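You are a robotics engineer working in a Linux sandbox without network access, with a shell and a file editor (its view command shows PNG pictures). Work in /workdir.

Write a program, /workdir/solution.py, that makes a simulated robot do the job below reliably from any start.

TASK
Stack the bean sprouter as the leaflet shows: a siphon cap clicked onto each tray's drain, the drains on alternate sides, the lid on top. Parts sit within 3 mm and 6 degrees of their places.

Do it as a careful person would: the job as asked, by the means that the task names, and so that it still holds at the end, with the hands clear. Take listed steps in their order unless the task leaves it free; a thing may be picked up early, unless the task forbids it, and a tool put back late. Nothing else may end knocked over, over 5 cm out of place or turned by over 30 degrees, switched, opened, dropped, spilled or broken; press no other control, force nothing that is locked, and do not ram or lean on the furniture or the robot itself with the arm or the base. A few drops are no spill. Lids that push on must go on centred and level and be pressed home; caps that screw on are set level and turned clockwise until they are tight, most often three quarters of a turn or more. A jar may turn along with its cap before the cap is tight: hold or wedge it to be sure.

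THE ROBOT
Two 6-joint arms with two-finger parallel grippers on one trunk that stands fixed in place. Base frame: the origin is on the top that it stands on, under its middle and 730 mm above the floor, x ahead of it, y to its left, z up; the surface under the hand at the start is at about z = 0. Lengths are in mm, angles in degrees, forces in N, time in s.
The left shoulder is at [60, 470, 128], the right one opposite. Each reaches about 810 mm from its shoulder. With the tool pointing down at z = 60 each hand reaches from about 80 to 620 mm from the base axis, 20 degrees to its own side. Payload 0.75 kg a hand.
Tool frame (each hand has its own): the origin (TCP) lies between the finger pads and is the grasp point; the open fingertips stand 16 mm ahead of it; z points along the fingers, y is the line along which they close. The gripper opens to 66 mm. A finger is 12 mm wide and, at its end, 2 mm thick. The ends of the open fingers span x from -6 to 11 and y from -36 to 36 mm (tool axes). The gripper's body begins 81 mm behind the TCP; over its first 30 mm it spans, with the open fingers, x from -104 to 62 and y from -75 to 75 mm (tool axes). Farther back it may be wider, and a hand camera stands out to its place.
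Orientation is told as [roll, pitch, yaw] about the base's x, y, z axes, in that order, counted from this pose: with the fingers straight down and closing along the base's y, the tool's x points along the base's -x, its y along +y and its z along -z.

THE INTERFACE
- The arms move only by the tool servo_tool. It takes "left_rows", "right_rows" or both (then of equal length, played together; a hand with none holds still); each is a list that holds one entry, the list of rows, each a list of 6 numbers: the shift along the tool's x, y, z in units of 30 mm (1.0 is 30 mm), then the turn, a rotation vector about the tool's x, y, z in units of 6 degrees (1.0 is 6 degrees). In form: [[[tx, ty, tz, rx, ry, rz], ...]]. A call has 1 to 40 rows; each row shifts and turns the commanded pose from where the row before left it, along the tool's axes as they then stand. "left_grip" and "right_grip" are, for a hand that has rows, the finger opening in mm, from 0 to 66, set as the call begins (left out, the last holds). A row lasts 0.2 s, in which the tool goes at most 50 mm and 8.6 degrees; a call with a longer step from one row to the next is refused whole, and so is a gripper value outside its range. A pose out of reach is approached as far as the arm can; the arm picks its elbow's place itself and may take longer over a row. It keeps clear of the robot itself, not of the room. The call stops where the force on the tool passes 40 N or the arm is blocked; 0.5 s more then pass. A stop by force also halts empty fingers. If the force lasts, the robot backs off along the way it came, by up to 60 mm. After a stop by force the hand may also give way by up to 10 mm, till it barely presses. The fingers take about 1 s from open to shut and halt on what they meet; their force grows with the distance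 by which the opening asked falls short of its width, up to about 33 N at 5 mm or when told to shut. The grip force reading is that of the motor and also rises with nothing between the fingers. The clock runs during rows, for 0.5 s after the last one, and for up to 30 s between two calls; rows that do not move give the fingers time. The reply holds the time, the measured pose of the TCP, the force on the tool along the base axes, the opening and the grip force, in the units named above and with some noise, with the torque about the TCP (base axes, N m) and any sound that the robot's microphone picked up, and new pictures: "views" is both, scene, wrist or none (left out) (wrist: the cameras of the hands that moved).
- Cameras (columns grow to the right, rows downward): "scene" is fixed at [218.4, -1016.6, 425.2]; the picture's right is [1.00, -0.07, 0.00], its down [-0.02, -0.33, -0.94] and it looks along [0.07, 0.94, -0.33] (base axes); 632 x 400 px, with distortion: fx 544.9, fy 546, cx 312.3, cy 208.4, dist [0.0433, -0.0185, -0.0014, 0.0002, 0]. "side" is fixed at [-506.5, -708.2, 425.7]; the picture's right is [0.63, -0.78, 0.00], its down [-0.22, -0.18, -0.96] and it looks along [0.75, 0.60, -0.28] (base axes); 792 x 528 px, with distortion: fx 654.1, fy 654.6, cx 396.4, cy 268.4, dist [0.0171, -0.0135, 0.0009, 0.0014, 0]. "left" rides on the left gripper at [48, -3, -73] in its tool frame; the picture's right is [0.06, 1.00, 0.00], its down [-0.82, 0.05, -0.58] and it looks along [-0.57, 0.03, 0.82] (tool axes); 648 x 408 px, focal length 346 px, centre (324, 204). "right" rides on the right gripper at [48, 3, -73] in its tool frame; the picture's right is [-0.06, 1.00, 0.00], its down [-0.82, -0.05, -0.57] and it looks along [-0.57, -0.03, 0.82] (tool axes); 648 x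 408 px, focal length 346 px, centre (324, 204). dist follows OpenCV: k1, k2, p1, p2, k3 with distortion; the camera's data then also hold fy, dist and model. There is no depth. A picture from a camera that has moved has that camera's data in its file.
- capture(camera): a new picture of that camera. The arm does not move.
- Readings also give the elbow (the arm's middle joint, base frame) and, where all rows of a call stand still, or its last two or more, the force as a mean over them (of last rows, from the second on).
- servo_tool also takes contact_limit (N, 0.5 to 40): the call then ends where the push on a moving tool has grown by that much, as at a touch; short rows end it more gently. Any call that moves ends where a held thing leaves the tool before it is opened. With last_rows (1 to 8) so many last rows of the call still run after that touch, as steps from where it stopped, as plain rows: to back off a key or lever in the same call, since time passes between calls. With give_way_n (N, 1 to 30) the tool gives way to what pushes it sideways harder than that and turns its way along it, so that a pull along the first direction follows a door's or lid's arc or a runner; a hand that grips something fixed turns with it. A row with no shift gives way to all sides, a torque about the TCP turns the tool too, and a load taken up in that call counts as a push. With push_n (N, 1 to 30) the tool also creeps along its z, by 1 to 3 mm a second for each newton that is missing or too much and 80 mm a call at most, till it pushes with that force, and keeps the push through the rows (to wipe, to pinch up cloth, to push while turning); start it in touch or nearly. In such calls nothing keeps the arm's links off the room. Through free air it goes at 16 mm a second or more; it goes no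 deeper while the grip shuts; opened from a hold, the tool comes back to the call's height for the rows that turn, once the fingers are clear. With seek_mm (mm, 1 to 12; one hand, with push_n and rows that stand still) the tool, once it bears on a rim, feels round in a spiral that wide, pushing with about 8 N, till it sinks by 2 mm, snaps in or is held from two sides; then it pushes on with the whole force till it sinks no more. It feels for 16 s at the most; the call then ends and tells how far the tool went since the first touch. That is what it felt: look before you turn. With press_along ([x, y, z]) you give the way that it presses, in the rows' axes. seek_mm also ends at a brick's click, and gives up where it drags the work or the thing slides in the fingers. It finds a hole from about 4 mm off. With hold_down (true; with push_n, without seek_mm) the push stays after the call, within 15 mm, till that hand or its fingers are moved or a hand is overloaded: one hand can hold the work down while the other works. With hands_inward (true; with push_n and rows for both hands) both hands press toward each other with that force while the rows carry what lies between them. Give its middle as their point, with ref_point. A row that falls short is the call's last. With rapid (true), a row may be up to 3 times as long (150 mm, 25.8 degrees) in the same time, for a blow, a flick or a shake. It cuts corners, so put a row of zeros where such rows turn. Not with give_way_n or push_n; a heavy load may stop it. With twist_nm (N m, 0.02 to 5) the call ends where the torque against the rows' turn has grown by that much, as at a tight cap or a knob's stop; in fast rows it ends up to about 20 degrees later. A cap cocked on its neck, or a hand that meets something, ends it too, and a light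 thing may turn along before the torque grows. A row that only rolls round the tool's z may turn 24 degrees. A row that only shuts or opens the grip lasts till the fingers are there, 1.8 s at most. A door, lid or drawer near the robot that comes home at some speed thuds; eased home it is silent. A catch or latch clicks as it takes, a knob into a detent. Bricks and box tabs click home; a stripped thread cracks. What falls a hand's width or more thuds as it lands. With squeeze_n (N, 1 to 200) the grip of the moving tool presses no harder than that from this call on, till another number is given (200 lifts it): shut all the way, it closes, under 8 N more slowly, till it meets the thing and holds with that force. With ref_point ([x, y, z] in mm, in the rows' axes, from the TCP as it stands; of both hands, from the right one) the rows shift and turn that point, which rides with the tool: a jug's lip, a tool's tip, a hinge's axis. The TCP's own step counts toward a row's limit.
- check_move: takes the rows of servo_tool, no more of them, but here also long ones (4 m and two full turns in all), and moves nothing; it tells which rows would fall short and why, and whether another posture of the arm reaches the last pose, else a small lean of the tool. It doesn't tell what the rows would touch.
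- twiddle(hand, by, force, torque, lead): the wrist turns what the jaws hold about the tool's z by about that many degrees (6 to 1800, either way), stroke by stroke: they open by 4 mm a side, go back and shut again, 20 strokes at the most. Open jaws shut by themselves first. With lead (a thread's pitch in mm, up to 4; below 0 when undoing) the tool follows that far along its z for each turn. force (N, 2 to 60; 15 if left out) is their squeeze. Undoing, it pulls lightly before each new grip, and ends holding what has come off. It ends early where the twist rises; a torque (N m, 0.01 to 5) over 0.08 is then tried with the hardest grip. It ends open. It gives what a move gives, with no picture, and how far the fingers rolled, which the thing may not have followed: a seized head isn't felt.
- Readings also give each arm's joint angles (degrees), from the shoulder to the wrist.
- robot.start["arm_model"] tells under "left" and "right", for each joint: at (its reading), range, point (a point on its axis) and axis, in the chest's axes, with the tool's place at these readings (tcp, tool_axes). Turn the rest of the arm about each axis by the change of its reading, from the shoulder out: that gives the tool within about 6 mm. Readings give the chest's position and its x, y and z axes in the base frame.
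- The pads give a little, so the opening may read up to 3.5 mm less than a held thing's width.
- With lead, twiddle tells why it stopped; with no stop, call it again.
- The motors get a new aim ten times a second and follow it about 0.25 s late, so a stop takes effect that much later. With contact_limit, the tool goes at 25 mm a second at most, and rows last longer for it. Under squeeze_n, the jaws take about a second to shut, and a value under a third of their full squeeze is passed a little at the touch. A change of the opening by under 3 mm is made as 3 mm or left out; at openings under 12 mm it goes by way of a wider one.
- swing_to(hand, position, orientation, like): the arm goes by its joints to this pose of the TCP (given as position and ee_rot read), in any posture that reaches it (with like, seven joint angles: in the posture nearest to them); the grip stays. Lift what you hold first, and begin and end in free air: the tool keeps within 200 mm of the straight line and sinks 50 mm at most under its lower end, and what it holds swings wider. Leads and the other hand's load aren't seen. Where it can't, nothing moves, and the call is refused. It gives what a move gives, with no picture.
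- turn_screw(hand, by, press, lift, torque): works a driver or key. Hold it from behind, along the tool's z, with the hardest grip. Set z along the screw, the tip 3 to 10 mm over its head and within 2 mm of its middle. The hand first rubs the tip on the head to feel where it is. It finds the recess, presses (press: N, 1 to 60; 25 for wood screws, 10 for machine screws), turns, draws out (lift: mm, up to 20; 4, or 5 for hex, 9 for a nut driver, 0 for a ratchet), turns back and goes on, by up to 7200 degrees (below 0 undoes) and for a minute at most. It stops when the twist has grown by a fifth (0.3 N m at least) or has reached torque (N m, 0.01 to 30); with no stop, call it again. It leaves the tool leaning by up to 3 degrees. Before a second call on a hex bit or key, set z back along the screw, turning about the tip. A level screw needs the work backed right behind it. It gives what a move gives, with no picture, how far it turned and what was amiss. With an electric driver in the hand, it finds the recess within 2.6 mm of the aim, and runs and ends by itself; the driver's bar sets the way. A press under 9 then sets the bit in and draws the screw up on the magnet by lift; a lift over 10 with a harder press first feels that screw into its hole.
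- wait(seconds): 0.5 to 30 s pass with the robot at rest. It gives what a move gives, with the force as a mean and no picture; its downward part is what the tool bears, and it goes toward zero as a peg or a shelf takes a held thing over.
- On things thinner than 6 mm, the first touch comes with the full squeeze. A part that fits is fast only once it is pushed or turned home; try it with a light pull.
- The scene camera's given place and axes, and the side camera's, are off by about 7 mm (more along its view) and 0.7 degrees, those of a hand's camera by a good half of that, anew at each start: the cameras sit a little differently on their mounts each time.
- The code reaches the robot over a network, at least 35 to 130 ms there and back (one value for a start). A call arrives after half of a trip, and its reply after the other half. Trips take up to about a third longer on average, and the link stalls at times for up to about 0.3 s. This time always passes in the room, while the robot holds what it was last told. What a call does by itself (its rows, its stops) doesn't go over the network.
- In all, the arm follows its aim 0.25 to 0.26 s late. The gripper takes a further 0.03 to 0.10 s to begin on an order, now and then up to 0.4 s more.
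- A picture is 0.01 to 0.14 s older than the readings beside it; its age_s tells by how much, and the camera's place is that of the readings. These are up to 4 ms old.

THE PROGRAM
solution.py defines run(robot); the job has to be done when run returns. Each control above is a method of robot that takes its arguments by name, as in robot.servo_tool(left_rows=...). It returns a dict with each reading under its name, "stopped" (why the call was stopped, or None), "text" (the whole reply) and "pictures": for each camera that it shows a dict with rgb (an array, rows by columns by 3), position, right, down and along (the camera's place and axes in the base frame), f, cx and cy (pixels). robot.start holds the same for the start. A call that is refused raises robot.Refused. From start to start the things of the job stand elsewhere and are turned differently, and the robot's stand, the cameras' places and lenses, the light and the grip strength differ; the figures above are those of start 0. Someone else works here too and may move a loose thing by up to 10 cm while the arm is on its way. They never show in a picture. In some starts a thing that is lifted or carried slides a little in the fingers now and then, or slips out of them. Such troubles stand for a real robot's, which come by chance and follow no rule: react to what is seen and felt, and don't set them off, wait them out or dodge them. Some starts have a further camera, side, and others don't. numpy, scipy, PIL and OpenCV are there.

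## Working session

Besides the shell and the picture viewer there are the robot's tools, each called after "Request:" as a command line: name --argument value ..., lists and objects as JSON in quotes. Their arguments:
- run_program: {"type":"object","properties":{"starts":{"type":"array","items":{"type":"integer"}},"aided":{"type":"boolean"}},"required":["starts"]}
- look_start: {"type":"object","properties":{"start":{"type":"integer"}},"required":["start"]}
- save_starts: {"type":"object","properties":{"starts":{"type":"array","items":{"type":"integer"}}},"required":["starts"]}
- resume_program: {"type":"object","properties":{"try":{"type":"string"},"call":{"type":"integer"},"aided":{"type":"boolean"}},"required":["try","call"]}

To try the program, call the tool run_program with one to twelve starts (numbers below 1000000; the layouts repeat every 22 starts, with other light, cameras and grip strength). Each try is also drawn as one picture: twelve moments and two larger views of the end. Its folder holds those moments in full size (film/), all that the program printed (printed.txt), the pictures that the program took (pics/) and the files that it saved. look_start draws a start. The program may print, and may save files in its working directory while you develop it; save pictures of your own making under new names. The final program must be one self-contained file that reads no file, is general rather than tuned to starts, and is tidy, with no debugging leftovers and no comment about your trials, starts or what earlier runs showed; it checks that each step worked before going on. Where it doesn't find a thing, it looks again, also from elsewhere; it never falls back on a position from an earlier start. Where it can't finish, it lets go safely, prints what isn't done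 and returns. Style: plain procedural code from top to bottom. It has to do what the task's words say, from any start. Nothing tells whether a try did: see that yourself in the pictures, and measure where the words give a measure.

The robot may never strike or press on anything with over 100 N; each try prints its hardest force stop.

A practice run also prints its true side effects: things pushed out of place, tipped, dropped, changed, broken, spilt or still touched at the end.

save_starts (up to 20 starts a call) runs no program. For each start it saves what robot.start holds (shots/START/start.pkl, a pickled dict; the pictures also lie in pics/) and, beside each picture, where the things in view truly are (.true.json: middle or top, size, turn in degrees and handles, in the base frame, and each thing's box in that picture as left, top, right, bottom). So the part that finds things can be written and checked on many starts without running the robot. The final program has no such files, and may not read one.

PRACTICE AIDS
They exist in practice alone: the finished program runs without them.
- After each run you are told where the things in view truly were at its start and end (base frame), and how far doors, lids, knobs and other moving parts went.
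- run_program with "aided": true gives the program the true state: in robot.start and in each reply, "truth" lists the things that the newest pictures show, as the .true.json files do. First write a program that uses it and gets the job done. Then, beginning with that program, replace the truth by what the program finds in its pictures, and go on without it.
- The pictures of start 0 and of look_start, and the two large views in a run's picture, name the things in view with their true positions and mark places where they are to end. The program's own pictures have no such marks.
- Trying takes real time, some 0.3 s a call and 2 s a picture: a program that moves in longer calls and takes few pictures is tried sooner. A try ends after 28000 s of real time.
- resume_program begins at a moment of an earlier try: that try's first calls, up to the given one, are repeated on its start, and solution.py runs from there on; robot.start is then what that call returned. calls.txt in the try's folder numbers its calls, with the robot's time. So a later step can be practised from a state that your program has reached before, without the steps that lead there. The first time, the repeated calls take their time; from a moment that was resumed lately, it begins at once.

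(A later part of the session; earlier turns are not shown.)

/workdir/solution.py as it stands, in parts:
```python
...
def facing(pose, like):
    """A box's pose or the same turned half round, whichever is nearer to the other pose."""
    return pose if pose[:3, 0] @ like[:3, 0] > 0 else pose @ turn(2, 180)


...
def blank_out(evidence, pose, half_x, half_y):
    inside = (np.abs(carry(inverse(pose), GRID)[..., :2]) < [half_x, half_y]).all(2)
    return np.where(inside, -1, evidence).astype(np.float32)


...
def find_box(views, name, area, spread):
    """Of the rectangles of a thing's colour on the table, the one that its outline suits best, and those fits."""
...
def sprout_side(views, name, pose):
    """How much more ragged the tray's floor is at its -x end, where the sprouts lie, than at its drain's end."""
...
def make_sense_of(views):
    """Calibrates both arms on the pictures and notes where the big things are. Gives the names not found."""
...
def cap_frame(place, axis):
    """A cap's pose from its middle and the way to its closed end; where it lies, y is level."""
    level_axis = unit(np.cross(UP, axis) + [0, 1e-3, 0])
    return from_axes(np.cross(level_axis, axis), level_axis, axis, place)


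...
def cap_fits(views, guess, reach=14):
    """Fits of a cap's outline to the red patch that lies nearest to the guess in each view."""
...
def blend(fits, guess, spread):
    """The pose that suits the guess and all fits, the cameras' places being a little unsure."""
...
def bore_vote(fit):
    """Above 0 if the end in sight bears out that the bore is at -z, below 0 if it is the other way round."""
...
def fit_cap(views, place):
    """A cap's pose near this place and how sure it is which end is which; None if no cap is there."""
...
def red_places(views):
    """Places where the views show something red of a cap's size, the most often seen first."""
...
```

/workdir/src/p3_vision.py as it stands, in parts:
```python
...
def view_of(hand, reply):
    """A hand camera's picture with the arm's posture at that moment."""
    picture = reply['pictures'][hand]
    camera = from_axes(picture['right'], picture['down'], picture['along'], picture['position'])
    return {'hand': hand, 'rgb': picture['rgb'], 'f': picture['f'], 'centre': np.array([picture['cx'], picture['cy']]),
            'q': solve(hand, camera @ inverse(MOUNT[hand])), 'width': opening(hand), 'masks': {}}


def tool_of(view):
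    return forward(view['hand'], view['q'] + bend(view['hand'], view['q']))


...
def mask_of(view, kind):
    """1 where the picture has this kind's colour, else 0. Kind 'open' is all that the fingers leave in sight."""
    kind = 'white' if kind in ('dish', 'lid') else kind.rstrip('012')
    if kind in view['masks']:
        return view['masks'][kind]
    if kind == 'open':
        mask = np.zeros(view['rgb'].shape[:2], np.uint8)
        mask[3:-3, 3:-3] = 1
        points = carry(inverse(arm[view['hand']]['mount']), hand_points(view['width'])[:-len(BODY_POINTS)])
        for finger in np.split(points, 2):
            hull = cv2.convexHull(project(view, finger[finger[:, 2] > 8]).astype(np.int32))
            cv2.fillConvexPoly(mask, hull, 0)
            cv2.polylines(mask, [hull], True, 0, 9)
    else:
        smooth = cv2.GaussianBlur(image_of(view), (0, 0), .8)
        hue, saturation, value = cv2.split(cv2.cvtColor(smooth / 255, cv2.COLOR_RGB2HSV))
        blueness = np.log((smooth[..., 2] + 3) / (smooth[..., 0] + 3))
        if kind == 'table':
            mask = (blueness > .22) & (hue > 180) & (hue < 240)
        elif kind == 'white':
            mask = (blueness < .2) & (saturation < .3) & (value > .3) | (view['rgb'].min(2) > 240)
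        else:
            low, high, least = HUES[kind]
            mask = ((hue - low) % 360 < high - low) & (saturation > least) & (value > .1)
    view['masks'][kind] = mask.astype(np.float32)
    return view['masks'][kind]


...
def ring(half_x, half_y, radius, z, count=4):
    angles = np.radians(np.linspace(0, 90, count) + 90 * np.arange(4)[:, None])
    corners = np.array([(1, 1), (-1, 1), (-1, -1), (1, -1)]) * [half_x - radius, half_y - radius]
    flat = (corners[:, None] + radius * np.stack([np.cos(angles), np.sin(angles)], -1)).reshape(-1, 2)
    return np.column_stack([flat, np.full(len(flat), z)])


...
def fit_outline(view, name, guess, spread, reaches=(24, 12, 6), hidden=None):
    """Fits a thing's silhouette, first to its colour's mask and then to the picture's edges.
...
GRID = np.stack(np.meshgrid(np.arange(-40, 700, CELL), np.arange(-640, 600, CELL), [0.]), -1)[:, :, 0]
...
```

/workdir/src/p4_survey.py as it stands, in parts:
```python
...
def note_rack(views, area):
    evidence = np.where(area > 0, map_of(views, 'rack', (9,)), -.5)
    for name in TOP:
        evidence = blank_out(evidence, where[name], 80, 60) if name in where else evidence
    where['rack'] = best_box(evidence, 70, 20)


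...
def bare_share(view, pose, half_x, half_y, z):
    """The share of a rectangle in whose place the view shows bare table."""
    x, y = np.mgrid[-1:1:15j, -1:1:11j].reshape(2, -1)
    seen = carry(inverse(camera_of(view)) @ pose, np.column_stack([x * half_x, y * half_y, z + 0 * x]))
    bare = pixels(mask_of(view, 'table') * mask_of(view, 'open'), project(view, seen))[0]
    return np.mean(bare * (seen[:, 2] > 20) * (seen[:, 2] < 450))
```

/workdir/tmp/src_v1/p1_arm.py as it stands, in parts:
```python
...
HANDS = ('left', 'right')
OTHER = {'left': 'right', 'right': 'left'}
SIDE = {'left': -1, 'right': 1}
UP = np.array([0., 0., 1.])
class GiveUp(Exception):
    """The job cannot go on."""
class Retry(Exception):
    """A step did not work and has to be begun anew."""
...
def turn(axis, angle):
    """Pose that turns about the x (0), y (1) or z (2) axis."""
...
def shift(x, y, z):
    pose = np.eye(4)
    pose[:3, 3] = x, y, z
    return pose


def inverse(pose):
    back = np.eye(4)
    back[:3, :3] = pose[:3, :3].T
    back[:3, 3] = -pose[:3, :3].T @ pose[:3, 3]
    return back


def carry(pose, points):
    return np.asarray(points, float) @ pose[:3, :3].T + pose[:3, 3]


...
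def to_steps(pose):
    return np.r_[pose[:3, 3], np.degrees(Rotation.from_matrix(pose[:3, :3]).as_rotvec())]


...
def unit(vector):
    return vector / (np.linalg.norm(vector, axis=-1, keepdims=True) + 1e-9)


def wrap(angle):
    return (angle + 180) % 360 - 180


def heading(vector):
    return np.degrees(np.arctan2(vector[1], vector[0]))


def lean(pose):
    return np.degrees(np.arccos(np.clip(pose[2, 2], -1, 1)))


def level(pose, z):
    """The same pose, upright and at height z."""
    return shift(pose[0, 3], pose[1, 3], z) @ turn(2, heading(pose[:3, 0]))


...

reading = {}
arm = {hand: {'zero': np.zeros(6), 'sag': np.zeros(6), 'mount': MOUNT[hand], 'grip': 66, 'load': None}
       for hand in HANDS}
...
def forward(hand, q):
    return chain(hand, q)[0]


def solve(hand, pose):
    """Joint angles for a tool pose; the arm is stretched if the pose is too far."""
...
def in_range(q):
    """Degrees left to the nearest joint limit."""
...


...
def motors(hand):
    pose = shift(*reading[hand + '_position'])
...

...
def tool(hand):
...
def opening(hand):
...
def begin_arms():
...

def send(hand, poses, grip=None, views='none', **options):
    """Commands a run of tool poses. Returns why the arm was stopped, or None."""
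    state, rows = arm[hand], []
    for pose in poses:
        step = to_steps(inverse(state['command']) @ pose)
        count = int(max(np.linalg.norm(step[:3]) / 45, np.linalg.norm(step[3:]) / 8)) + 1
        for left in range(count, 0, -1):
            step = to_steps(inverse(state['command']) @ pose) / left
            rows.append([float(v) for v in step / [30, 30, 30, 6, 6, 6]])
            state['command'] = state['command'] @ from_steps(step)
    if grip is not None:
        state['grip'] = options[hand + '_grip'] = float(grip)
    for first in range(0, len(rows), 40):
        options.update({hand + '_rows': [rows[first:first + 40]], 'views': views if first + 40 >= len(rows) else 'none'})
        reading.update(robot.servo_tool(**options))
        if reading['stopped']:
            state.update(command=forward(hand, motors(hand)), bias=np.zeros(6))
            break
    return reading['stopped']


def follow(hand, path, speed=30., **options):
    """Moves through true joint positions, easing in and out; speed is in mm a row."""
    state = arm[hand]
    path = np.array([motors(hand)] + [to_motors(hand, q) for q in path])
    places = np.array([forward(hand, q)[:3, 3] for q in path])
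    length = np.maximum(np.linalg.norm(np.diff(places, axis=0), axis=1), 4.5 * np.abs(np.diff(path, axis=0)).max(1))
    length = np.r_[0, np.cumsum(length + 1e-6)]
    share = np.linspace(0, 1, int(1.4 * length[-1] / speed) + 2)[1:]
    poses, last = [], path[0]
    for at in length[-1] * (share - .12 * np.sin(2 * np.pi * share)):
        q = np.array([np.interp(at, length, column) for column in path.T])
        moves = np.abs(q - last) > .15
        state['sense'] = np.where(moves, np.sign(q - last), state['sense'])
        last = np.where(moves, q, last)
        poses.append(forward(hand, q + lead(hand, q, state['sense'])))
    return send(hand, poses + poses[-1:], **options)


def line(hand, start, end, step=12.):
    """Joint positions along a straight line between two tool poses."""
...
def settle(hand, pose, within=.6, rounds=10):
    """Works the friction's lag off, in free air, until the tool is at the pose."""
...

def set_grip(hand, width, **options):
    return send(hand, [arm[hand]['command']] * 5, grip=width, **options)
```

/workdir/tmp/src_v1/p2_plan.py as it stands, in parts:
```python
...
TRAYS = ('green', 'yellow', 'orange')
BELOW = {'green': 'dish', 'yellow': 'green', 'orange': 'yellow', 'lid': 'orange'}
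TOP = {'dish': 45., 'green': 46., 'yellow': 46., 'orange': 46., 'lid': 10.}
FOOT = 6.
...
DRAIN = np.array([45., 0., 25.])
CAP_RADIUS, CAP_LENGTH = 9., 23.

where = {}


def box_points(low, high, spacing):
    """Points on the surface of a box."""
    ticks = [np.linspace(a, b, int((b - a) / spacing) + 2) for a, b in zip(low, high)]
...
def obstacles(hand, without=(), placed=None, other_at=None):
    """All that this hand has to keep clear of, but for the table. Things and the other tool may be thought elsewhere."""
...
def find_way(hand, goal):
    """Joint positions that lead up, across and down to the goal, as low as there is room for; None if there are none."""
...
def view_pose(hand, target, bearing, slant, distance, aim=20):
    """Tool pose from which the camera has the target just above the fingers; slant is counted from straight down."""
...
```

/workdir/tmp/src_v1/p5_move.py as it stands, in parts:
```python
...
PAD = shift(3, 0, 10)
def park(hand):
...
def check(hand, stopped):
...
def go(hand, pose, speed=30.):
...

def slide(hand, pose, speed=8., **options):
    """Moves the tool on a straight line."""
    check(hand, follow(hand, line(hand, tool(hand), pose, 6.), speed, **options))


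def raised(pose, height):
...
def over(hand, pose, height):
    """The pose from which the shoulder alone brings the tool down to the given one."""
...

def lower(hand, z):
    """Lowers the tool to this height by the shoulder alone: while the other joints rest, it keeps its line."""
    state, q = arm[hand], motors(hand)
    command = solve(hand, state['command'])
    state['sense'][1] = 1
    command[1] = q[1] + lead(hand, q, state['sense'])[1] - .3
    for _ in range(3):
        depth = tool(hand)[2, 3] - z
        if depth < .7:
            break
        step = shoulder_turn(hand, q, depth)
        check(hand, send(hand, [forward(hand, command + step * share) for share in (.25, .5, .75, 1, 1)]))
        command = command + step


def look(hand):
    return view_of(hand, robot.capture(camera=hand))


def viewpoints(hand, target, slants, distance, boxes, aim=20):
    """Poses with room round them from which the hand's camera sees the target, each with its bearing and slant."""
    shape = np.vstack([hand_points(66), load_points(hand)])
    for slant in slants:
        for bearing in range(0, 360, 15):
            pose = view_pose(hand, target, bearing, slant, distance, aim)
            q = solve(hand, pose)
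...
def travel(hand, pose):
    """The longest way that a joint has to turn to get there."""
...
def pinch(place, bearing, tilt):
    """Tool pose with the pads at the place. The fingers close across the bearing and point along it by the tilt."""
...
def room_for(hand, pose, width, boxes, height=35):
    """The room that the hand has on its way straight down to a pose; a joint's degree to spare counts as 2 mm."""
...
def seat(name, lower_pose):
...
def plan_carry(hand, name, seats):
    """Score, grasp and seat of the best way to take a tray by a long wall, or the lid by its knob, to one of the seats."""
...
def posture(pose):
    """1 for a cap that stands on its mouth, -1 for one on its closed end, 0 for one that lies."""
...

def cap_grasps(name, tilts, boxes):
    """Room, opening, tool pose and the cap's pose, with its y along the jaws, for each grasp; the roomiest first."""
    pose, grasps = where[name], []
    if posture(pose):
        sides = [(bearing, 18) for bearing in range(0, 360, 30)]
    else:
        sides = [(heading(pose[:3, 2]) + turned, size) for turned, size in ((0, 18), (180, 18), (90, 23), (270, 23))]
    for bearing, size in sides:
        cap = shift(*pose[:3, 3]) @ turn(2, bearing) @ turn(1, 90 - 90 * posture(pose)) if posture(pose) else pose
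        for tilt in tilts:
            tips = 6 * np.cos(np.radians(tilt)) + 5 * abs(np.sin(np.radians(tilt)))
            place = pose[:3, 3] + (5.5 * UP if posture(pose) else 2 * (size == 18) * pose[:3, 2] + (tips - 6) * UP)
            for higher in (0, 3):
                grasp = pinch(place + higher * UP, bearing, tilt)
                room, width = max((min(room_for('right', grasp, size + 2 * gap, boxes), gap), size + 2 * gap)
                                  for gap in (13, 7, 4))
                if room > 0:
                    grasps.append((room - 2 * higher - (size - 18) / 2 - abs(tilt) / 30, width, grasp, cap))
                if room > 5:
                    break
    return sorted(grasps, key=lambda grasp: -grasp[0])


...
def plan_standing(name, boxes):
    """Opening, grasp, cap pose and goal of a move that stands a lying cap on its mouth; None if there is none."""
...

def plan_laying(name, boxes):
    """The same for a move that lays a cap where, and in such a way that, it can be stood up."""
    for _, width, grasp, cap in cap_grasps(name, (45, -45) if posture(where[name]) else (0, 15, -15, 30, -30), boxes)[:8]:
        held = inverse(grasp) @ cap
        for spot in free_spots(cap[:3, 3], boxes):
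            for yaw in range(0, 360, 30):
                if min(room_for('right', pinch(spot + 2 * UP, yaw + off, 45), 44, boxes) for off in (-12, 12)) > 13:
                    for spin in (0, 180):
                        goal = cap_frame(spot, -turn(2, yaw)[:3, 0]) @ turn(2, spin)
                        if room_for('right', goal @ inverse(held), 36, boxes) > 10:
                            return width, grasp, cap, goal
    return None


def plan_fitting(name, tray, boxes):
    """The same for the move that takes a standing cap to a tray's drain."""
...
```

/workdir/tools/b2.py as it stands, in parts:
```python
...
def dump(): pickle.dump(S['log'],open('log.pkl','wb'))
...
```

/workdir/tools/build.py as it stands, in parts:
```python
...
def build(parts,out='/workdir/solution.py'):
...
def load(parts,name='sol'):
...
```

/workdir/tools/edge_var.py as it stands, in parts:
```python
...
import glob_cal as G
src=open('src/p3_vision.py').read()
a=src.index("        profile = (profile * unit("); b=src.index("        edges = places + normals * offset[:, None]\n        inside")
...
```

View /workdir/tmp/a.png

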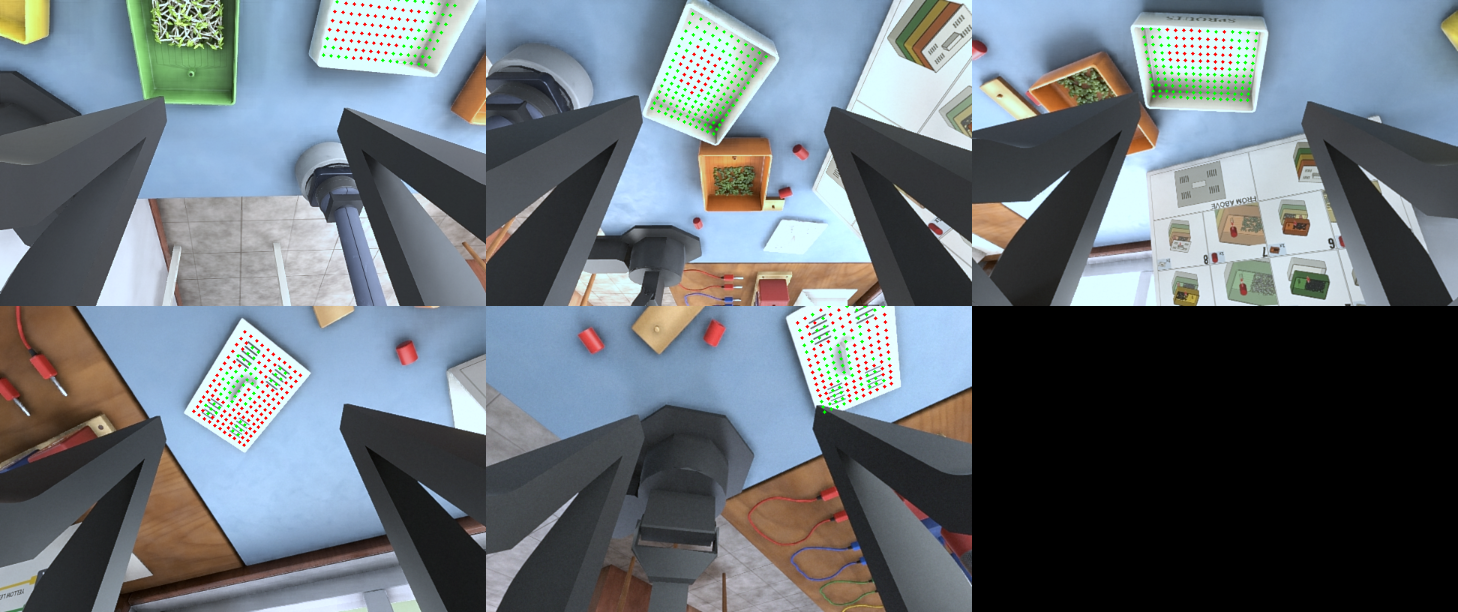

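```bash
cd /workdir && python3 - <<'E'
s=open('src/p3_vision.py').read()
s=s.replace("mask = (blueness > .22) & (hue > 180) & (hue < 240)\n","mask = (blueness > .22) & (hue > 180) & (hue < 240) & (view['rgb'].min(2) < 225)\n")
open('src/p3_vision.py','w').write(s)
s=open('src/p1_arm.py').read()
s=s.replace("reading = {}\n","reading, sounds = {}, []\n")
s=s.replace("""        reading.update(robot.servo_tool(**options))
""","""        reading.update(robot.servo_tool(**options))
        sounds.append(str(reading.pop('heard', '')))
""")
s=s.replace("def send(hand, poses, grip=None, views='none', **options):","def send(hand, poses, grip=None):")
s=s.replace("    state, rows = arm[hand], []\n","    state, rows, options = arm[hand], [], {}\n")
s=s.replace("""        options.update({hand + '_rows': [rows[first:first + 40]], 'views': views if first + 40 >= len(rows) else 'none'})
""","""        options[hand + '_rows'] = [rows[first:first + 40]]
""")
s=s.replace("def follow(hand, path, speed=30., **options):","def follow(hand, path, speed=30., grip=None):").replace("return send(hand, poses + poses[-1:], **options)","return send(hand, poses + poses[-1:], grip)")
s=s.replace("""def set_grip(hand, width, **options):
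    return send(hand, [arm[hand]['command']] * 5, grip=width, **options)""","""def set_grip(hand, width):
    return send(hand, [arm[hand]['command']] * 5, width)""")
open('src/p1_arm.py','w').write(s)
s=open('src/p2_plan.py').read()
s=s.replace("where = {}\n","where = {}\nstack = ['dish']\ncapped = []\nlost = []\n")
open('src/p2_plan.py','w').write(s)
s=open('src/p5_move.py').read()
s=s.replace("""def slide(hand, pose, speed=8., **options):
    \"\"\"Moves the tool on a straight line.\"\"\"
    check(hand, follow(hand, line(hand, tool(hand), pose, 6.), speed, **options))""","""def slide(hand, pose, grip=None):
    \"\"\"Moves the tool slowly on a straight line.\"\"\"
    check(hand, follow(hand, line(hand, tool(hand), pose, 6.), 8., grip))""")
s=s.replace("def lower(hand, z):","def lower(hand, z, pushes=3):").replace("    for _ in range(3):\n        depth","    for _ in range(pushes):\n        depth")
s=s.replace('''def look(hand):
    return view_of(hand, robot.capture(camera=hand))
''','''def look(hand):
    """Takes a picture. A big thing in whose place it shows bare table is noted as lost."""
    view = view_of(hand, robot.capture(camera=hand))
    for name in where:
        size = (60, 11, 8) if name == 'rack' else (65, 45, .7 * TOP[name]) if name in TOP else None
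        known = name in lost + stack[:-1] + [arm[holder]['load'] for holder in HANDS]
        if size and not known and bare_share(view, where[name], *size) > .1:
            lost.append(name)
    return view
''')
# hand-generic cap grasps
s=s.replace("def cap_grasps(name, tilts, boxes):","def cap_grasps(name, tilts, boxes, hand='right'):").replace("max((min(room_for('right', grasp, size + 2 * gap, boxes), gap)","max((min(room_for(hand, grasp, size + 2 * gap, boxes), gap)")
s=s.replace("def plan_laying(name, boxes):","def plan_laying(name, boxes, hand='right'):")
s=s.replace("""    for _, width, grasp, cap in cap_grasps(name, (45, -45) if posture(where[name]) else (0, 15, -15, 30, -30), boxes)[:8]:""","""    tilts = (45, -45) if posture(where[name]) else (0, 15, -15, 30, -30)
    for _, width, grasp, cap in cap_grasps(name, tilts, boxes, hand)[:8]:""")
s=s.replace("if room_for('right', goal @ inverse(held), 36, boxes) > 10:","if room_for(hand, goal @ inverse(held), 36, boxes) > 10:")
open('src/p5_move.py','w').write(s)
E
cat > src/p6_steps.py <<'E'


# ---------------------------------------------------------------- looking for things

SURVEY = [(380, -390, -20, 15, 360), (370, -420, -90, 20, 350), (190, -390, -120, 25, 340), (260, -200, -90, 20, 330),
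          (400, -120, 10, 15, 330), (300, -30, 20, 30, 360), (330, -180, 45, 25, 360), (230, 0, 90, 30, 350),
          (240, -10, 150, 25, 330), (160, -160, 180, 20, 340), (310, -370, 130, 10, 330)]


def views_from(hand, poses):
    """Pictures from those of the poses to which there is a free way."""
    views = []
    for pose in poses:
        if find_way(hand, pose):
            go(hand, pose)
            views.append(look(hand))
    go(hand, park(hand))
    return views


def sweep(hand, turned=0):
    """Pictures of this hand's half of the table."""
    side = SIDE[hand]
    return views_from(hand, [view_pose(hand, (x, y * side, 20), bearing * side + turned, slant, distance)
                             for x, y, bearing, slant, distance in SURVEY])


def views_round(hand, place):
    """Pictures of a place from three sides."""
    poses = [pose for pose, _, _ in viewpoints(hand, place, (15, 30), 340, obstacles(hand), 12)]
    chosen = sorted(poses, key=lambda pose: travel(hand, pose))[:1]
    while 0 < len(chosen) < 3:
        chosen.append(max(poses, key=lambda pose: min(np.linalg.norm(pose - other) for other in chosen)))
    return views_from(hand, chosen)


def look_at(hand, target, slants, distance, cost=lambda bearing, slant: 0):
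    """A picture of the target from the viewpoint that is best for the cost and the way to it."""
    options = [(cost(bearing, slant) + travel(hand, pose), pose)
               for pose, bearing, slant in viewpoints(hand, target, slants, distance, obstacles(hand))]
    if not options:
        raise Retry('the %s hand has no room to look' % hand)
    go(hand, min(options, key=lambda option: option[0])[1])
    return look(hand)


def nearer_hand(place):
    return 'left' if place[1] > 0 else 'right'


def loose_caps():
    return [name for name in where if name.startswith('cap')]


def tidy(pose):
    """A cap's pose with a small lean taken for a fault of the eye."""
    axis = pose[:3, 2]
    return cap_frame(pose[:3, 3], posture(pose) * UP if posture(pose) else unit(axis * [1, 1, abs(axis[2]) > .17]))


def note_caps(views):
    """Notes the caps in the views that are not known yet. True if all are known then."""
    for place in red_places(views):
        names = [name for name in ('cap0', 'cap1', 'cap2') if name not in where]
        known = [where[name][:3, 3] for name in loose_caps()] + [carry(where[name], DRAIN) for name in capped]
        if len(known) < 3 and all(np.linalg.norm((place - other)[:2]) > 15 for other in known):
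            found = fit_cap(views, place)
            if found and all(np.linalg.norm(found[0][:3, 3] - other) > 15 for other in known):
                where[names[0]] = tidy(found[0])
    return len(loose_caps()) + len(capped) >= 3


def move_stack(pose):
    """Notes a new place for the stack, from the pose of its top part."""
    change = level(pose, 0) @ inverse(level(where[stack[-1]], 0))
    for name in stack:
        where[name] = change @ where[name]


def note_box(views, name):
    """Notes a tray's, the dish's or the lid's new pose, on the table or on the stack. True if the views show it."""
    old = where[name]
    area = (np.linalg.norm(GRID[..., :2] - old[:2, 3], axis=2) < 260).astype(np.float32)
    for other in ('dish', 'lid'):
        area = blank_out(area, where[other], 75, 55) if name in ('dish', 'lid') and other != name else area
    heights = [old[2, 3]] if name in stack else [0, 15, where[stack[-1]][2, 3] + TOP[stack[-1]]]
    score, _, fits = max((find_box(views, name, area, (20, 20, 8, 8, 8, 10), z) for z in heights), key=lambda f: f[0])
    if not fits:
        return False
    pose = facing(max(fits, key=merit)['pose'], old)
    if name in TRAYS and name not in capped and sprout_side(views, name, pose) < 0:
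        pose = pose @ turn(2, 180)
    note('found', name, pose[:3, 3], heading(pose[:3, 0]), lean(pose), score)
    if name in stack:
        move_stack(pose)
    else:
        where[name] = level(pose, 0) if lean(pose) < 4 and pose[2, 3] < 6 else pose
    return True


def find_again(name):
    """Looks for a lost thing round its last place, then all over the table."""
    place = where[name][:3, 3]
    hand, views = nearer_hand(place - [0, 60 * name.startswith('cap'), 0]), []
    if name.startswith('cap'):
        del where[name]
    for stage in range(3):
        views += views_round(hand, place + 10 * UP) if stage == 0 else sweep(hand if stage == 1 else OTHER[hand])
        if name == 'rack':
            return note_rack(views, np.linalg.norm(GRID - place, axis=2) < 200)
        if note_box(views, name) if name in TOP else note_caps(views):
            return None
    if name in TOP:
        raise GiveUp('the %s is nowhere to be seen' % name)
    return None


def miss(name):
    """Gives the present step up, as a thing is not where it should be."""
    lost.append(name)
    raise Retry('%s is not where it was' % name)


def expect_nothing_moved():
    if lost:
        raise Retry('%s has moved' % lost[0])


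def survey(_):
    views = []
    for turned in (0, 15):
        views += sweep('left', turned) + sweep('right', turned)
        where.clear()
        make_sense_of(views)
        missing = [name for name in TOP if name not in where]
        if not missing and note_caps(views):
            break
    lost.clear()
    if missing:
        raise GiveUp('not found: ' + ', '.join(missing))


# ---------------------------------------------------------------- taking and letting go

def holds(hand):
    size = arm[hand]['size']
    return max(size - 4, .6) < opening(hand) < size + 2.5


def take(hand, name, grasp, width, size, pose):
    """Goes down from just above the grasp, shuts the fingers and lifts; pose is the thing's."""
    check(hand, settle(hand, raised(grasp, 22), 1.5, 3))
    slide(hand, raised(grasp, 2), width)
    check(hand, settle(hand, grasp, 1.2, 3))
    set_grip(hand, 0)
    arm[hand].update(size=size, width=width)
    note('grip', name, opening(hand), to_steps(inverse(grasp) @ tool(hand))[:3])
    if not holds(hand):
        miss(name)
    where[name] = pose
    arm[hand].update(load=name, held=inverse(tool(hand)) @ pose)
    slide(hand, raised(tool(hand), 25))


def let_go(hand, width, height=40):
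    where[arm[hand]['load']] = tool(hand) @ arm[hand]['held']
    arm[hand]['load'] = None
    set_grip(hand, width)
    slide(hand, raised(tool(hand), height))


def put_down(hand, goal):
    """Sets the load down from just above its goal."""
    name, pose = arm[hand]['load'], goal @ inverse(arm[hand]['held'])
    slide(hand, raised(pose, 4))
    check(hand, settle(hand, raised(pose, -1), 1.2, 3))
    let_go(hand, min(arm[hand]['width'], opening(hand) + 18), 35)
    where[name] = shift(*where[name][:2, 3] - goal[:2, 3], 0) @ goal


def clear_hand(hand):
    """Puts back what the hand holds, or notes it as lost where it fell, and parks the hand."""
    state, name = arm[hand], arm[hand]['load']
    if name:
        set_grip(hand, 0)
        if holds(hand):
            go(hand, raised(where[name], 30) @ inverse(state['held']), 20.)
            put_down(hand, where[name])
        else:
            where[name], state['load'] = level(tool(hand) @ state['held'], 0), None
            lost.append(name)
    if np.linalg.norm(tool(hand)[:3, 3] - park(hand)[:3, 3]) > 25:
        if state['grip'] == 0 and opening(hand) > .6:
            set_grip(hand, min(opening(hand) + 14, 66))
        go(hand, park(hand))
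    if state['grip'] < 66:
        set_grip(hand, 66)


# ---------------------------------------------------------------- trays and lid

def seats_of(name):
    """A tray's drain has to be on the other side than the one below. The first goes the way round that suits all."""
    pose = seat(name, where[BELOW[name]])
    if name != 'green':
        return [pose @ turn(2, 180)] + [pose] * (name == 'lid')

    def ease(first):
        layers = [shift(0, 0, 40 * k) @ first @ turn(2, 180 * k) for k in range(3)]
        scores = [plan_carry(nearer_hand(where[tray][:3, 3]), tray, [layer])[0] for tray, layer in zip(TRAYS, layers)]
        return sum(scores) + 2 * min(scores)

    return [max((pose, pose @ turn(2, 180)), key=ease)]


def take_box(name):
    """Picks a tray or the lid up. Gives the hand and the seat."""
    hand = nearer_hand(where[name][:3, 3])
    seats = seats_of(name)
    if plan_carry(hand, name, seats)[1] is None:
        hand = OTHER[hand]
    view = look_at(hand, where[name][:3, 3] + 20 * UP, (15, 30), 280)
    fit = fit_outline(view, name, where[name], (15, 15, 4, 1.5, 1.5, 8), (45, 24, 12, 6))
    if not fit or fit['match'] < .5:
        miss(name)
    note('look', name, to_steps(inverse(where[name]) @ fit['pose']), round(fit['match'], 2), round(fit['whole'], 2), sprout_side([view], name, fit['pose']))
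    where[name] = fit['pose']
    expect_nothing_moved()
    _, grasp, goal = plan_carry(hand, name, seats)
    if grasp is None:
        raise Retry('no grasp takes the %s to its seat' % name)
    go(hand, raised(where[name] @ grasp, 45))
    fit = fit_outline(look(hand), name, where[name], (15, 15, 2, 1, 1, 6), (60, 30, 12, 6))
    note('above', fit and (to_steps(inverse(where[name]) @ fit['pose']), round(fit['match'], 2), round(fit['whole'], 2)))
    if not fit or fit['match'] < .4 or np.linalg.norm(fit['pose'][:3, 3] - where[name][:3, 3]) > 9:
        miss(name)
    expect_nothing_moved()
    take(hand, name, where[name] @ grasp, 40 if name == 'lid' else 34, 16 if name == 'lid' else 3, where[name])
    return hand, goal


def watch_pose(eye, name, holder):
    """Where the idle hand goes to see the other one, whose tool is at the holder's pose, set a part on the stack."""
    lower_pose = where[BELOW[name]]
    target = lower_pose[:3, 3] + 40 * UP

    def cost(viewpoint):
        pose, bearing, slant = viewpoint
        askew = abs((bearing - heading(lower_pose[:3, 0]) + 90) % 180 - 90)
        return (abs(askew - 20) / 2 + abs(wrap(bearing - heading(holder[:3, 3] - target))) / 6 + abs(slant - 45) / 2
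                + max(0, 15 - in_range(solve(eye, pose))))

    options = list(viewpoints(eye, target, (35, 45, 55), 290, obstacles(eye, other_at=holder), 23))
    if not options:
        raise Retry('the %s hand has no room to watch' % eye)
    return min(options, key=cost)[0]


def wiggle(hand, goal, radius):
    """Takes the load round its goal in a spiral."""
    share = np.linspace(0, 1, 33)[1:]
    sizes = radius * np.minimum(1, np.minimum(2 * share, 6 * (1 - share)))
    path = [goal @ shift(size * np.cos(angle), size * np.sin(angle), 0) @ turn(2, .3 * size * np.sin(angle * 5 / 3))
            for size, angle in zip(sizes, 6 * np.pi * share)]
    check(hand, follow(hand, [solve(hand, pose @ inverse(arm[hand]['held'])) for pose in path], 2.))


def gap(goal, pose):
    """How far the highest corner stands above its seat."""
    return carry(inverse(goal) @ pose, ring(75, 55, 5, 0, 2))[:, 2].max()


def watch(hand):
    """The pose of this hand's load as the other hand's camera sees it."""
    state = arm[hand]
    fit = fit_outline(look(OTHER[hand]), state['load'], tool(hand) @ state['held'], (6, 6, 6, 3, 3, 3), (40, 24, 12, 6))
    if not fit or fit['match'] < .4:
        raise Retry('the %s is not seen in the hand' % state['load'])
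    state['held'] = inverse(tool(hand)) @ fit['pose']
    note('  watch', to_steps(inverse(DEV['goal']) @ fit['pose']), round(fit['match'], 2), 'gap %.1f' % gap(DEV['goal'], fit['pose']))
    return fit['pose']


def stack_up(name):
    """Sets a tray or the lid on the stack, while the other hand's camera guides it and checks its seat."""
    hand, goal = take_box(name)
    eye, below, state = OTHER[hand], BELOW[name], arm[hand]
    go(eye, watch_pose(eye, name, goal @ inverse(state['held'])))
    DEV['tag'] = 'ref ' + name
    fit = fit_outline(look(eye), below, where[below], (8, 8, 4, .5, .5, 5))
    DEV['tag'] = 'set ' + name
    if not fit or fit['match'] < .5:
        miss(below)
    note('ref', to_steps(inverse(where[below]) @ fit['pose']), round(fit['match'], 2), round(fit['whole'], 2))
    goal = DEV['goal'] = facing(seat(name, fit['pose']), goal)
    move_stack(fit['pose'])
    go(hand, raised(goal, 32) @ inverse(state['held']))
    watch(hand)
    for rounds in (3, 6):
        check(hand, settle(hand, over(hand, raised(goal, FOOT) @ inverse(state['held']), 6), .8, rounds))
        watch(hand)
    expect_nothing_moved()
    lower(hand, (goal @ inverse(state['held']))[2, 3] - 1)
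    for radius in (3, 5, None):
        if gap(goal, watch(hand)) < 3:
            break
        if radius is None:
            raise Retry('the %s does not go into its seat' % name)
        wiggle(hand, raised(goal, -1), radius)
    let_go(hand, 40 if name == 'lid' else 26)
    DEV['tag'] = 'after ' + name
    fit = fit_outline(look(eye), name, where[name], (4, 4, 4, 2, 2, 3), (12, 6))
    DEV['tag'] = ''
    if not fit or fit['match'] < .4 or gap(goal, fit['pose']) > 3.5:
        miss(name)
    note('after', to_steps(inverse(goal) @ fit['pose']), round(fit['match'], 2), 'gap %.1f' % gap(goal, fit['pose']))
    where[name] = facing(seat(name, where[below]), goal)
    stack.append(name)
    move_stack(fit['pose'])


# ---------------------------------------------------------------- caps

def inspect_cap(hand, name):
    """Looks at a cap's end from close by, to be sure of its place and of where its mouth is."""
    pose = where[name]
    view = look_at(hand, pose[:3, 3], (25, 40, 52), 200,
                   lambda bearing, slant: -600 * min(abs((turn(2, bearing) @ turn(1, -slant))[:3, 2] @ pose[:3, 2]), .8))
    fits = cap_fits([view], pose)
    if not fits:
        miss(name)
    seen, vote = blend(fits, pose, (3, 3, 3, 4, 4, 4)), bore_vote(fits[0])
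    note('inspect', name, pose[:3, 3], to_steps(inverse(pose) @ seen), 'vote %.2f' % vote, round(fits[0]['match'], 2))
    where[name] = tidy(cap_frame(seen[:3, 3], seen[:3, 2] * (1 if vote > 0 else -1)))
    expect_nothing_moved()


def take_cap(hand, name, width, grasp, cap):
    set_grip(hand, width)
    go(hand, raised(grasp, 35))
    fits = cap_fits([look(hand)], cap)
    seen = blend(fits, cap, (3, 3, 3, 5, 5, 5))
    note('above cap', seen[:3, 3] - cap[:3, 3], 'axis %.0f' % lean(inverse(cap) @ seen), fits and ('vote %.2f' % bore_vote(fits[0]), round(fits[0]['match'], 2)))
    if not fits or lean(inverse(cap) @ seen) > 12 or bore_vote(fits[0]) < -.5:
        miss(name)
    expect_nothing_moved()
    move = shift(*seen[:3, 3] - cap[:3, 3])
    take(hand, name, move @ grasp, width, 23 if abs(grasp[:3, 1] @ cap[:3, 2]) > .7 else 18, move @ cap)


def see_held_cap(hand):
    """A picture from the hand, by which the cap's pose between the fingers is brought up to date."""
    state, view = arm[hand], look(hand)
    fit = fit_outline(view, 'cap', tool_of(view) @ state['held'], (3, .5, 3, 1, 8, 1), (24, 12, 6, 4))
    note('  in hand', fit and (to_steps(inverse(state['held']) @ state['mount'] @ fit['seen']), round(fit['match'], 2), round(fit['whole'], 2)))
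    if not holds(hand):
        raise Retry('the cap has left the fingers')
    if fit and fit['match'] > .5:
        state['held'] = state['mount'] @ fit['seen']
    return view


def move_cap(hand, name, width, grasp, cap, goal):
    take_cap(hand, name, width, grasp, cap)
    go(hand, raised(goal, 30) @ inverse(arm[hand]['held']), 20.)
    DEV['tag'] = 'put'
    see_held_cap(hand)
    DEV['tag'] = ''
    expect_nothing_moved()
    put_down(hand, goal)
    where[name] = tidy(where[name])


def see_drain(view, tray):
    """Notes the stack's place from a picture that shows a part of the top tray, and gives the top of its drain."""
    fit = fit_outline(view, tray, where[tray], (8, 8, 2, .5, .5, 3), (40, 20, 10, 6))
    note('  tray', fit and (to_steps(inverse(where[tray]) @ fit['pose']), round(fit['match'], 2), round(fit['whole'], 2)))
    if not fit or fit['match'] < .4:
        miss(tray)
    move_stack(fit['pose'])
    return carry(fit['pose'], DRAIN)


def slip_on(tray, goal):
    """Slips the held cap over the drain, which goal is the top of, and lets go."""
    state = arm['right']
    mouth = shift(0, 0, -CAP_LENGTH / 2)
    go('right', raised(goal, 55) @ inverse(state['held'] @ mouth))
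    for aside in ((0, 0), (0, 0), (1.5, 0), (-1.5, 0), (0, 1.5), (0, -1.5)):
        DEV['tag'] = 'hover ' + tray
        goal[:3, 3] = see_drain(see_held_cap('right'), tray)
        DEV['tag'] = 'slip ' + tray
        expect_nothing_moved()
        pose = goal @ shift(*aside, 0) @ inverse(state['held'] @ mouth)
        slide('right', raised(pose, 10))
        check('right', settle('right', over('right', pose, 6), .7, 8))
        note('  aim', (tool('right') @ state['held'] @ mouth)[:3, 3] - goal[:3, 3], cap_truth(tray))
        lower('right', pose[2, 3] - 9, 2)
        note('  low', (tool('right') @ state['held'] @ mouth)[:3, 3] - goal[:3, 3], cap_truth(tray))
        see_held_cap('right')
        off = (tool('right') @ state['held'] @ mouth)[:3, 3] - goal[:3, 3]
        note('  off', off)
        if off[2] < -5 and np.linalg.norm(off[:2]) < 5:
            name = state['load']
            let_go('right', 28, 50)
            del where[name]
            return capped.append(tray)
        slide('right', raised(pose, 55))
    raise Retry('the cap does not go over the drain')


def bring_cap(tray):
    """Gets a loose cap to stand on its mouth, takes it from above and slips it over the tray's drain."""
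    if not loose_caps() and not note_caps(sweep('right', 15) + sweep('left', 15)):
        raise GiveUp('no loose cap is to be seen')

    def ease(name):
        grasps = cap_grasps(name, [0, 20, -20], obstacles('right', without=[name]))
        in_tray = any(np.linalg.norm((where[name] - where[other])[:2, 3]) < 55 for other in TRAYS)
        return (grasps[0][0] if grasps else -20) + 100 * in_tray + 10 * posture(where[name])

    name = max(loose_caps(), key=ease)
    inspect_cap('right', name)
    for _ in range(4):
        boxes = obstacles('right', without=[name])
        plan = posture(where[name]) == 1 and plan_fitting(name, tray, boxes)
        if plan:
            take_cap('right', name, *plan[:3])
            return slip_on(tray, plan[3])
        plan = plan_standing(name, boxes) or plan_laying(name, boxes)
        if not plan:
            break
        move_cap('right', name, *plan)
    raise Retry('there is no way to take the cap')


def press_cap(tray):
    """Presses the cap on the drain home with the shut fingertips."""
    boxes = obstacles('right')
    tips = shift(0, 0, -6)
    poses = [pinch(carry(where[tray], DRAIN) + 12 * UP, bearing, tilt) @ tips
             for bearing in range(0, 360, 15) for tilt in (0, 15, -15)]
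    pose = max(poses, key=lambda pose: min(room_for('right', pose, 0, boxes, 55), 15) - travel('right', pose) / 5)
    go('right', raised(pose, 45))
    DEV['tag'] = 'press ' + tray
    view = look('right')
    drain = see_drain(view, tray)
    fits = cap_fits([view], shift(*drain - 2 * UP), 8)
    note('  on drain', fits and (fits[0]['pose'][:3, 3] - drain, lean(fits[0]['pose']), round(fits[0]['match'], 2)), cap_truth(tray))
    if not fits:
        capped.remove(tray)
        name = next(name for name in ('cap0', 'cap1', 'cap2') if name not in where)
        where[name] = shift(*drain)
        miss(name)
    pose = shift(*drain + 12 * UP - carry(pose @ inverse(tips) @ PAD, [0, 0, 0])) @ pose
    slide('right', raised(pose, 10), 0)
    check('right', settle('right', raised(pose, 6), 1., 4))
    lower('right', pose[2, 3] - 5, 1)
    command = arm['right']['command']
    for depth in range(3, 31, 3):
        if 'snap' in ' '.join(sounds) or send('right', [raised(command, -depth)] * 2):
            break
    note('  pressed', depth, (tool('right') - pose)[:3, 3], set(sounds), reading['right_contact_force'], reading['stopped'], cap_truth(tray))
    slide('right', raised(pose, 45))
    look('right')
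    DEV['tag'] = ''
    if 'snap' not in ' '.join(sounds):
        raise Retry('the cap has not clicked')


def fit_siphon(tray):
    if tray not in capped:
        sounds.clear()
        bring_cap(tray)
    press_cap(tray)


# ---------------------------------------------------------------- the job

def persist(step, name, tries=8):
    """Does a step, and begins it anew, with empty hands and all lost things found, when it goes wrong."""
    for _ in range(tries):
        try:
            for hand in sorted(HANDS, key=lambda hand: arm[hand]['load'] is not None):
                clear_hand(hand)
            while lost:
                if lost[0] in where:
                    find_again(lost[0])
                lost[:] = [other for other in lost if other != lost[0]]
            return step(name)
        except Retry as trouble:
            print('Trying again: %s.' % trouble)
    raise GiveUp('it went wrong %d times' % tries)


def run(given):
    global robot
    robot = given
    begin_arms()
    steps = [('find the parts', survey, None)]
    for tray in TRAYS:
        steps += [('stack the %s tray' % tray, stack_up, tray), ('click a cap into the %s tray' % tray, fit_siphon, tray)]
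    steps += [('put the lid on', stack_up, 'lid'), ('clear the hands', lambda _: None, None)]
    for done, (_, step, name) in enumerate(steps):
        try:
            note('==', _)
            persist(step, name)
        except GiveUp as reason:
            print('Giving up: %s. Not done: %s.' % (reason, '; '.join(words for words, _, _ in steps[done:])))
            return
    print('The sprouter is stacked.')
E
cat > src/dev.py <<'E'


# ---- development wrapper
import pickle, time, os, sys, traceback
LOG=[]; DEV={'tag':''}
np.set_printoptions(suppress=True,precision=1,linewidth=170,legacy='1.25')
class Logged:
    def __init__(s,r): s.r=r; s.start=r.start; s.Refused=r.Refused; LOG.append(dict(name='start',args={},r=r.start,tag=''))
    def __getattr__(s,name):
        def call(**a):
            r=getattr(s.r,name)(**a)
            LOG.append(dict(name=name,args=a,r=r,tag=DEV['tag'],cmd={h:arm[h].get('command') for h in HANDS},where=dict(where),arm={h:dict(arm[h]) for h in HANDS},state=(list(stack),list(capped),list(lost))))
            if r.get('truth'): DEV['truth']=r['truth']
            if r.get('stopped') or r.get('heard'): note('!!',(r.get('stopped') or '')[:90],r.get('heard',''))
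            return r
        return call
def truth(name): return [t for t in DEV['truth'] or [] if name in t['name']]
def cap_truth(tray):
    t=truth(tray); c=truth('siphon')
    if not t or not c: return ''
    d=carry(shift(*t[0]['centre'])@turn(2,t[0]['yaw']),[45,0,2]); c=min(c,key=lambda c:np.linalg.norm(c['centre']-d))
    return 'T%s t%d'%(c['centre']-d+[0,0,-11.5],c['tilt'])
def start_number(): return int(os.getcwd().split('start')[-1].split('_')[0])
NOTES=[]
def note(*a): NOTES.append(' '.join(str(x) for x in (len(LOG)-1,)+a))
_print=print
def print(*a): note('>>',*a); _print(len(LOG)-1,*a)
_run=run
def run(r):
    DEV['truth']=r.start.get('truth')
    try: _run(Logged(r))
    except Exception: note(traceback.format_exc()); raise
    finally:
        pickle.dump(LOG,open('log.pkl','wb')); open('notes.txt','w').write('\n'.join(NOTES)+'\n')
def restore(run,k):
    e=pickle.load(open('/workdir/runs/%s/log.pkl'%run,'rb'))[k]; where.update(e['where']); reading.update(e['r']); stack[:],capped[:],lost[:]=e['state']
    for h in HANDS:
        arm[h].update(e['arm'][h])
        if e['r'].get('stopped') and h+'_rows' in e['args']: arm[h].update(command=forward(h,motors(h)),bias=np.zeros(6))
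E
cat > tools/mk.sh <<'E'
cd /workdir; python3 tools/build.py p1_arm p2_plan p3_vision p4_survey p4b_caps p5_move p6_steps "$@" dev; python3 -c "import solution"
E
sh tools/mk.sh; python3 -c "import numpy; print(numpy.__version__)"; python3 -m pyflakes solution.py 2>&1 | head
```

```text
2.3.5
python3.13: No module named pyflakes
```

Request:
run_program --starts '[3]' --aided true

```text
start 3: the program ran to its end; ended at 650 s after 298 calls; force stops 0; side effects: sp siphon0 on the floor; picture: runs/017_start3/film.png
truly, at the start (base frame, mm): sprouter drip dish middle [296.0, 5.0, 23.0], turned -71.0 degrees; green sprouting tray middle [296.0, 185.0, 23.0], turned -5.0 degrees; yellow sprouting tray middle [294.0, 372.0, 23.0], turned -156.0 degrees; orange sprouting tray middle [239.0, -182.0, 23.0], turned 1.0 degrees; vented sprouter lid middle [364.0, -416.0, 15.0], turned 157.0 degrees; siphon cap middle [186.0, -297.0, 9.0], turned -163.0 degrees; siphon cap middle [382.0, -168.0, 9.0], turned -153.0 degrees; siphon cap middle [190.0, -375.0, 9.0], turned 62.0 degrees; peg rack middle [278.0, -278.0, 9.0], turned -90.0 degrees; leaflet middle [543.0, -4.0, 133.0], turned -94.0 degrees
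truly, at the end (base frame, mm): sprouter drip dish middle [296.0, 5.0, 23.0], turned -71.0 degrees; green sprouting tray middle [296.0, 5.0, 62.0], turned 109.0 degrees; yellow sprouting tray middle [297.0, 5.0, 102.0], turned -71.0 degrees; orange sprouting tray middle [239.0, -182.0, 23.0], turned 1.0 degrees; vented sprouter lid middle [364.0, -416.0, 15.0], turned 157.0 degrees; siphon cap middle [-57.0, -539.0, -721.0], turned 99.0 degrees; siphon cap middle [281.0, 48.0, 60.0], turned 154.0 degrees; siphon cap middle [180.0, -393.0, 9.0], turned -174.0 degrees
239 Trying again: the right arm was stopped: stopped in row 2 (right hand): the arm was blocked (hand on the robot's body); the commanded pose is now the measured one.
243 Trying again: cap1 is not where it was.
298 Trying again: the right hand has no free way.
298 Trying again: the right hand has no free way.
298 Trying again: the right hand has no free way.
298 Trying again: the right hand has no free way.
298 Trying again: the right hand has no free way.
298 Trying again: the right hand has no free way.
298 Giving up: it went wrong 8 times. Not done: click a cap into the yellow tray; stack the orange tray; click a cap into the orange tray; put the lid on; clear the hands.
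```

```bash
cd /workdir && cat runs/017_start3/notes.txt | cut -c1-170
```

```text
0 == find the parts
48 == stack the green tray
50 look green [-0.3 -0.8  1.2  0.6  0.2 -0.3] 0.76 0.69 2.4822912216186523
52 above (array([ 0. , -1.2, -0.2, -0.5, -0. ,  0. ]), 0.99, 0.32)
58 grip green 2.5 [-1.  -0.4  1.5]
61 ref [-1.2 -0.2  0.2 -0.4 -0.4 -0. ] 0.86 0.82
63   watch [ 2.6  1.2 27.6  0.1 -0.9  0. ] 0.9 gap 28.9
67   watch [ 1.5  0.3  9.8  0.   0.  -0.5] 0.9 gap 9.8
71   watch [-0.2 -0.4 12.5  0.3  0.7  0.5] 0.91 gap 13.7
75   watch [ 1.9 -0.2 -0.4 -0.4  0.3  0.1] 0.89 gap 0.4
78 after [ 1.7 -0.4 -0.2 -0.3  0.4 -0.1] 0.96 gap 0.7
78 == click a cap into the green tray
84 inspect cap0 [ 389.8 -166.     8.7] [-1.9 -0.9 -0.8  1.2  1.4  0. ] vote 0.86 1.0
88 above cap [0.1 0.3 0.5] axis 3 ('vote -0.00', 0.94)
93 grip cap0 17.1 [-0.9  0.2  1.1]
98   in hand (array([ 0.5,  0.3, -0.3,  0.2, -2.6,  0.1]), 0.91, 0.49)
108 above cap [ 0.5 -1.4  0.5] axis 1 ('vote 1.53', 1.0)
115 grip cap0 16.9 [ 0.1 -0.6  0.3]
119   in hand (array([-0.8,  0.6, -0.6,  0.4,  0.4, -0. ]), 0.83, 0.41)
128 above cap [-0.4 -0.3  0.3] axis 0 ('vote 1.76', 0.85)
136 grip cap0 17.2 [-0.1 -0.7 -1.4]
139   in hand (array([ 1.4, -0.4,  0.8,  0.2, -0.5, -0.1]), 0.35, 0.17)
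139   tray (array([-0.3,  0.6,  1.1, -0.1,  0.1,  0.1]), 0.95, 0.54)
146   aim [0.2 1.1 6.5] T[-0.3 -1.5  7.5] t0
148   low [-0.2  0.8 -3.1] T[-0.3 -1.5 -2.5] t2
149   in hand (array([ 1.6, -0.4,  1. ,  0.2, -0.8, -0.1]), 0.33, 0.16)
149   off [-0.2  0.8 -3.1]
151   in hand (array([ 0.8, -0.5,  1.9,  0.2,  2. ,  0. ]), 0.32, 0.15)
151   tray (array([-0.3,  0.3,  1.2,  0. ,  0.2,  0.1]), 0.99, 0.57)
160   aim [0.3 0.9 6.7] T[-0.3 -2.5  7.5] t3
162   low [ 0.2  1.1 -9.3] T[-0.3 -0.5 -8.5] t2
163   in hand (array([ 1.1, -0.4,  1.3,  0.2,  1.3, -0. ]), 0.31, 0.15)
163   off [ 0.2  1.1 -9.3]
167   tray (array([-1.1,  0.4,  1. , -0. ,  0.2,  0.4]), 0.98, 0.55)
167   on drain (array([ 0.6, -1. , -1.4]), 8.718563620111556, 0.66) T[ -0.3  -0.5 -14.5] t0
176 !!  snap
176   pressed 12 [ 0.2  0.8 -2.9] {'', 'snap'} [8.3, 11.1, 18.3] None T[  0.7  -0.5 -15.5] t2
178 == stack the yellow tray
182 look yellow [-0.4 -1.1 -0.4 -2.2  0.4  0.2] 0.82 0.73 2.502668857574463
184 above (array([ 1.2,  2.7,  0.7,  1.8, -0.3, -0.5]), 1.0, 0.27)
192 grip yellow 2.5 [ 0.5  0.2 -0.5]
195 ref [ 2.3 -3.1 -0.3 -0.1  0.1 -0.1] 0.78 0.74
197   watch [-1.8  0.7 31.2  1.  -0.3  0.5] 0.8 gap 32.5
201   watch [-1.7 -0.2  8.6 -0.2  0.4  0.2] 0.8 gap 9.3
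208   watch [ 0.4 -0.5 11.4 -0.1 -0.4 -0. ] 0.81 gap 12.0
212   watch [ 1.3 -0.2  1.5 -0.3  0.2 -0. ] 0.8 gap 2.1
215 after [ 1.5 -0.1  0.8  0.1 -0.3 -0.1] 0.88 gap 1.3
215 == click a cap into the yellow tray
220 inspect cap1 [ 198.  -375.4    8.9] [-0.5  0.3  2.1  0.8  1.3  0. ] vote 0.98 0.9
224 above cap [ 0.6 -1.6  2.5] axis 2 ('vote -0.00', 0.89)
230 grip cap1 17.1 [1.  0.7 1.2]
233   in hand (array([ 0.6,  0.7,  1.1,  1. , -2.9,  0. ]), 1.01, 0.47)
239 !! stopped in row 2 (right hand): the arm was blocked (hand on the robot's body); the command 
239 >> Trying again: the right arm was stopped: stopped in row 2 (right hand): the arm was blocked (hand on the robot's body); the commanded pose is now the measured one.
243 >> Trying again: cap1 is not where it was.
255 inspect cap2 [ 193.7 -296.5    8.5] [-2.7 -2.3  0.3 -1.2  2.1 -0. ] vote 0.69 0.76
259 above cap [ 2.  -0.2 -0.1] axis 2 ('vote -0.00', 0.99)
265 grip cap2 17.1 [-0.5 -0.4  0.4]
269   in hand (array([ 0.4, -0.4, -1.4, -0.2, -2.5,  0.1]), 0.88, 0.49)
279 above cap [ 1.5 -2.6  0.2] axis 1 ('vote 1.36', 0.99)
287 grip cap2 16.9 [ 1.4 -1.1 -1.2]
290   in hand (array([ 0.3,  1.1,  0.8, -0. , -0.7, -0. ]), 0.85, 0.44)
296 !!  thud, thud
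298 >> Trying again: the right hand has no free way.
298 >> Trying again: the right hand has no free way.
298 >> Trying again: the right hand has no free way.
298 >> Trying again: the right hand has no free way.
298 >> Trying again: the right hand has no free way.
298 >> Trying again: the right hand has no free way.
298 >> Giving up: it went wrong 8 times. Not done: click a cap into the yellow tray; stack the orange tray; click a cap into the orange tray; put the lid on; clear the ha
```

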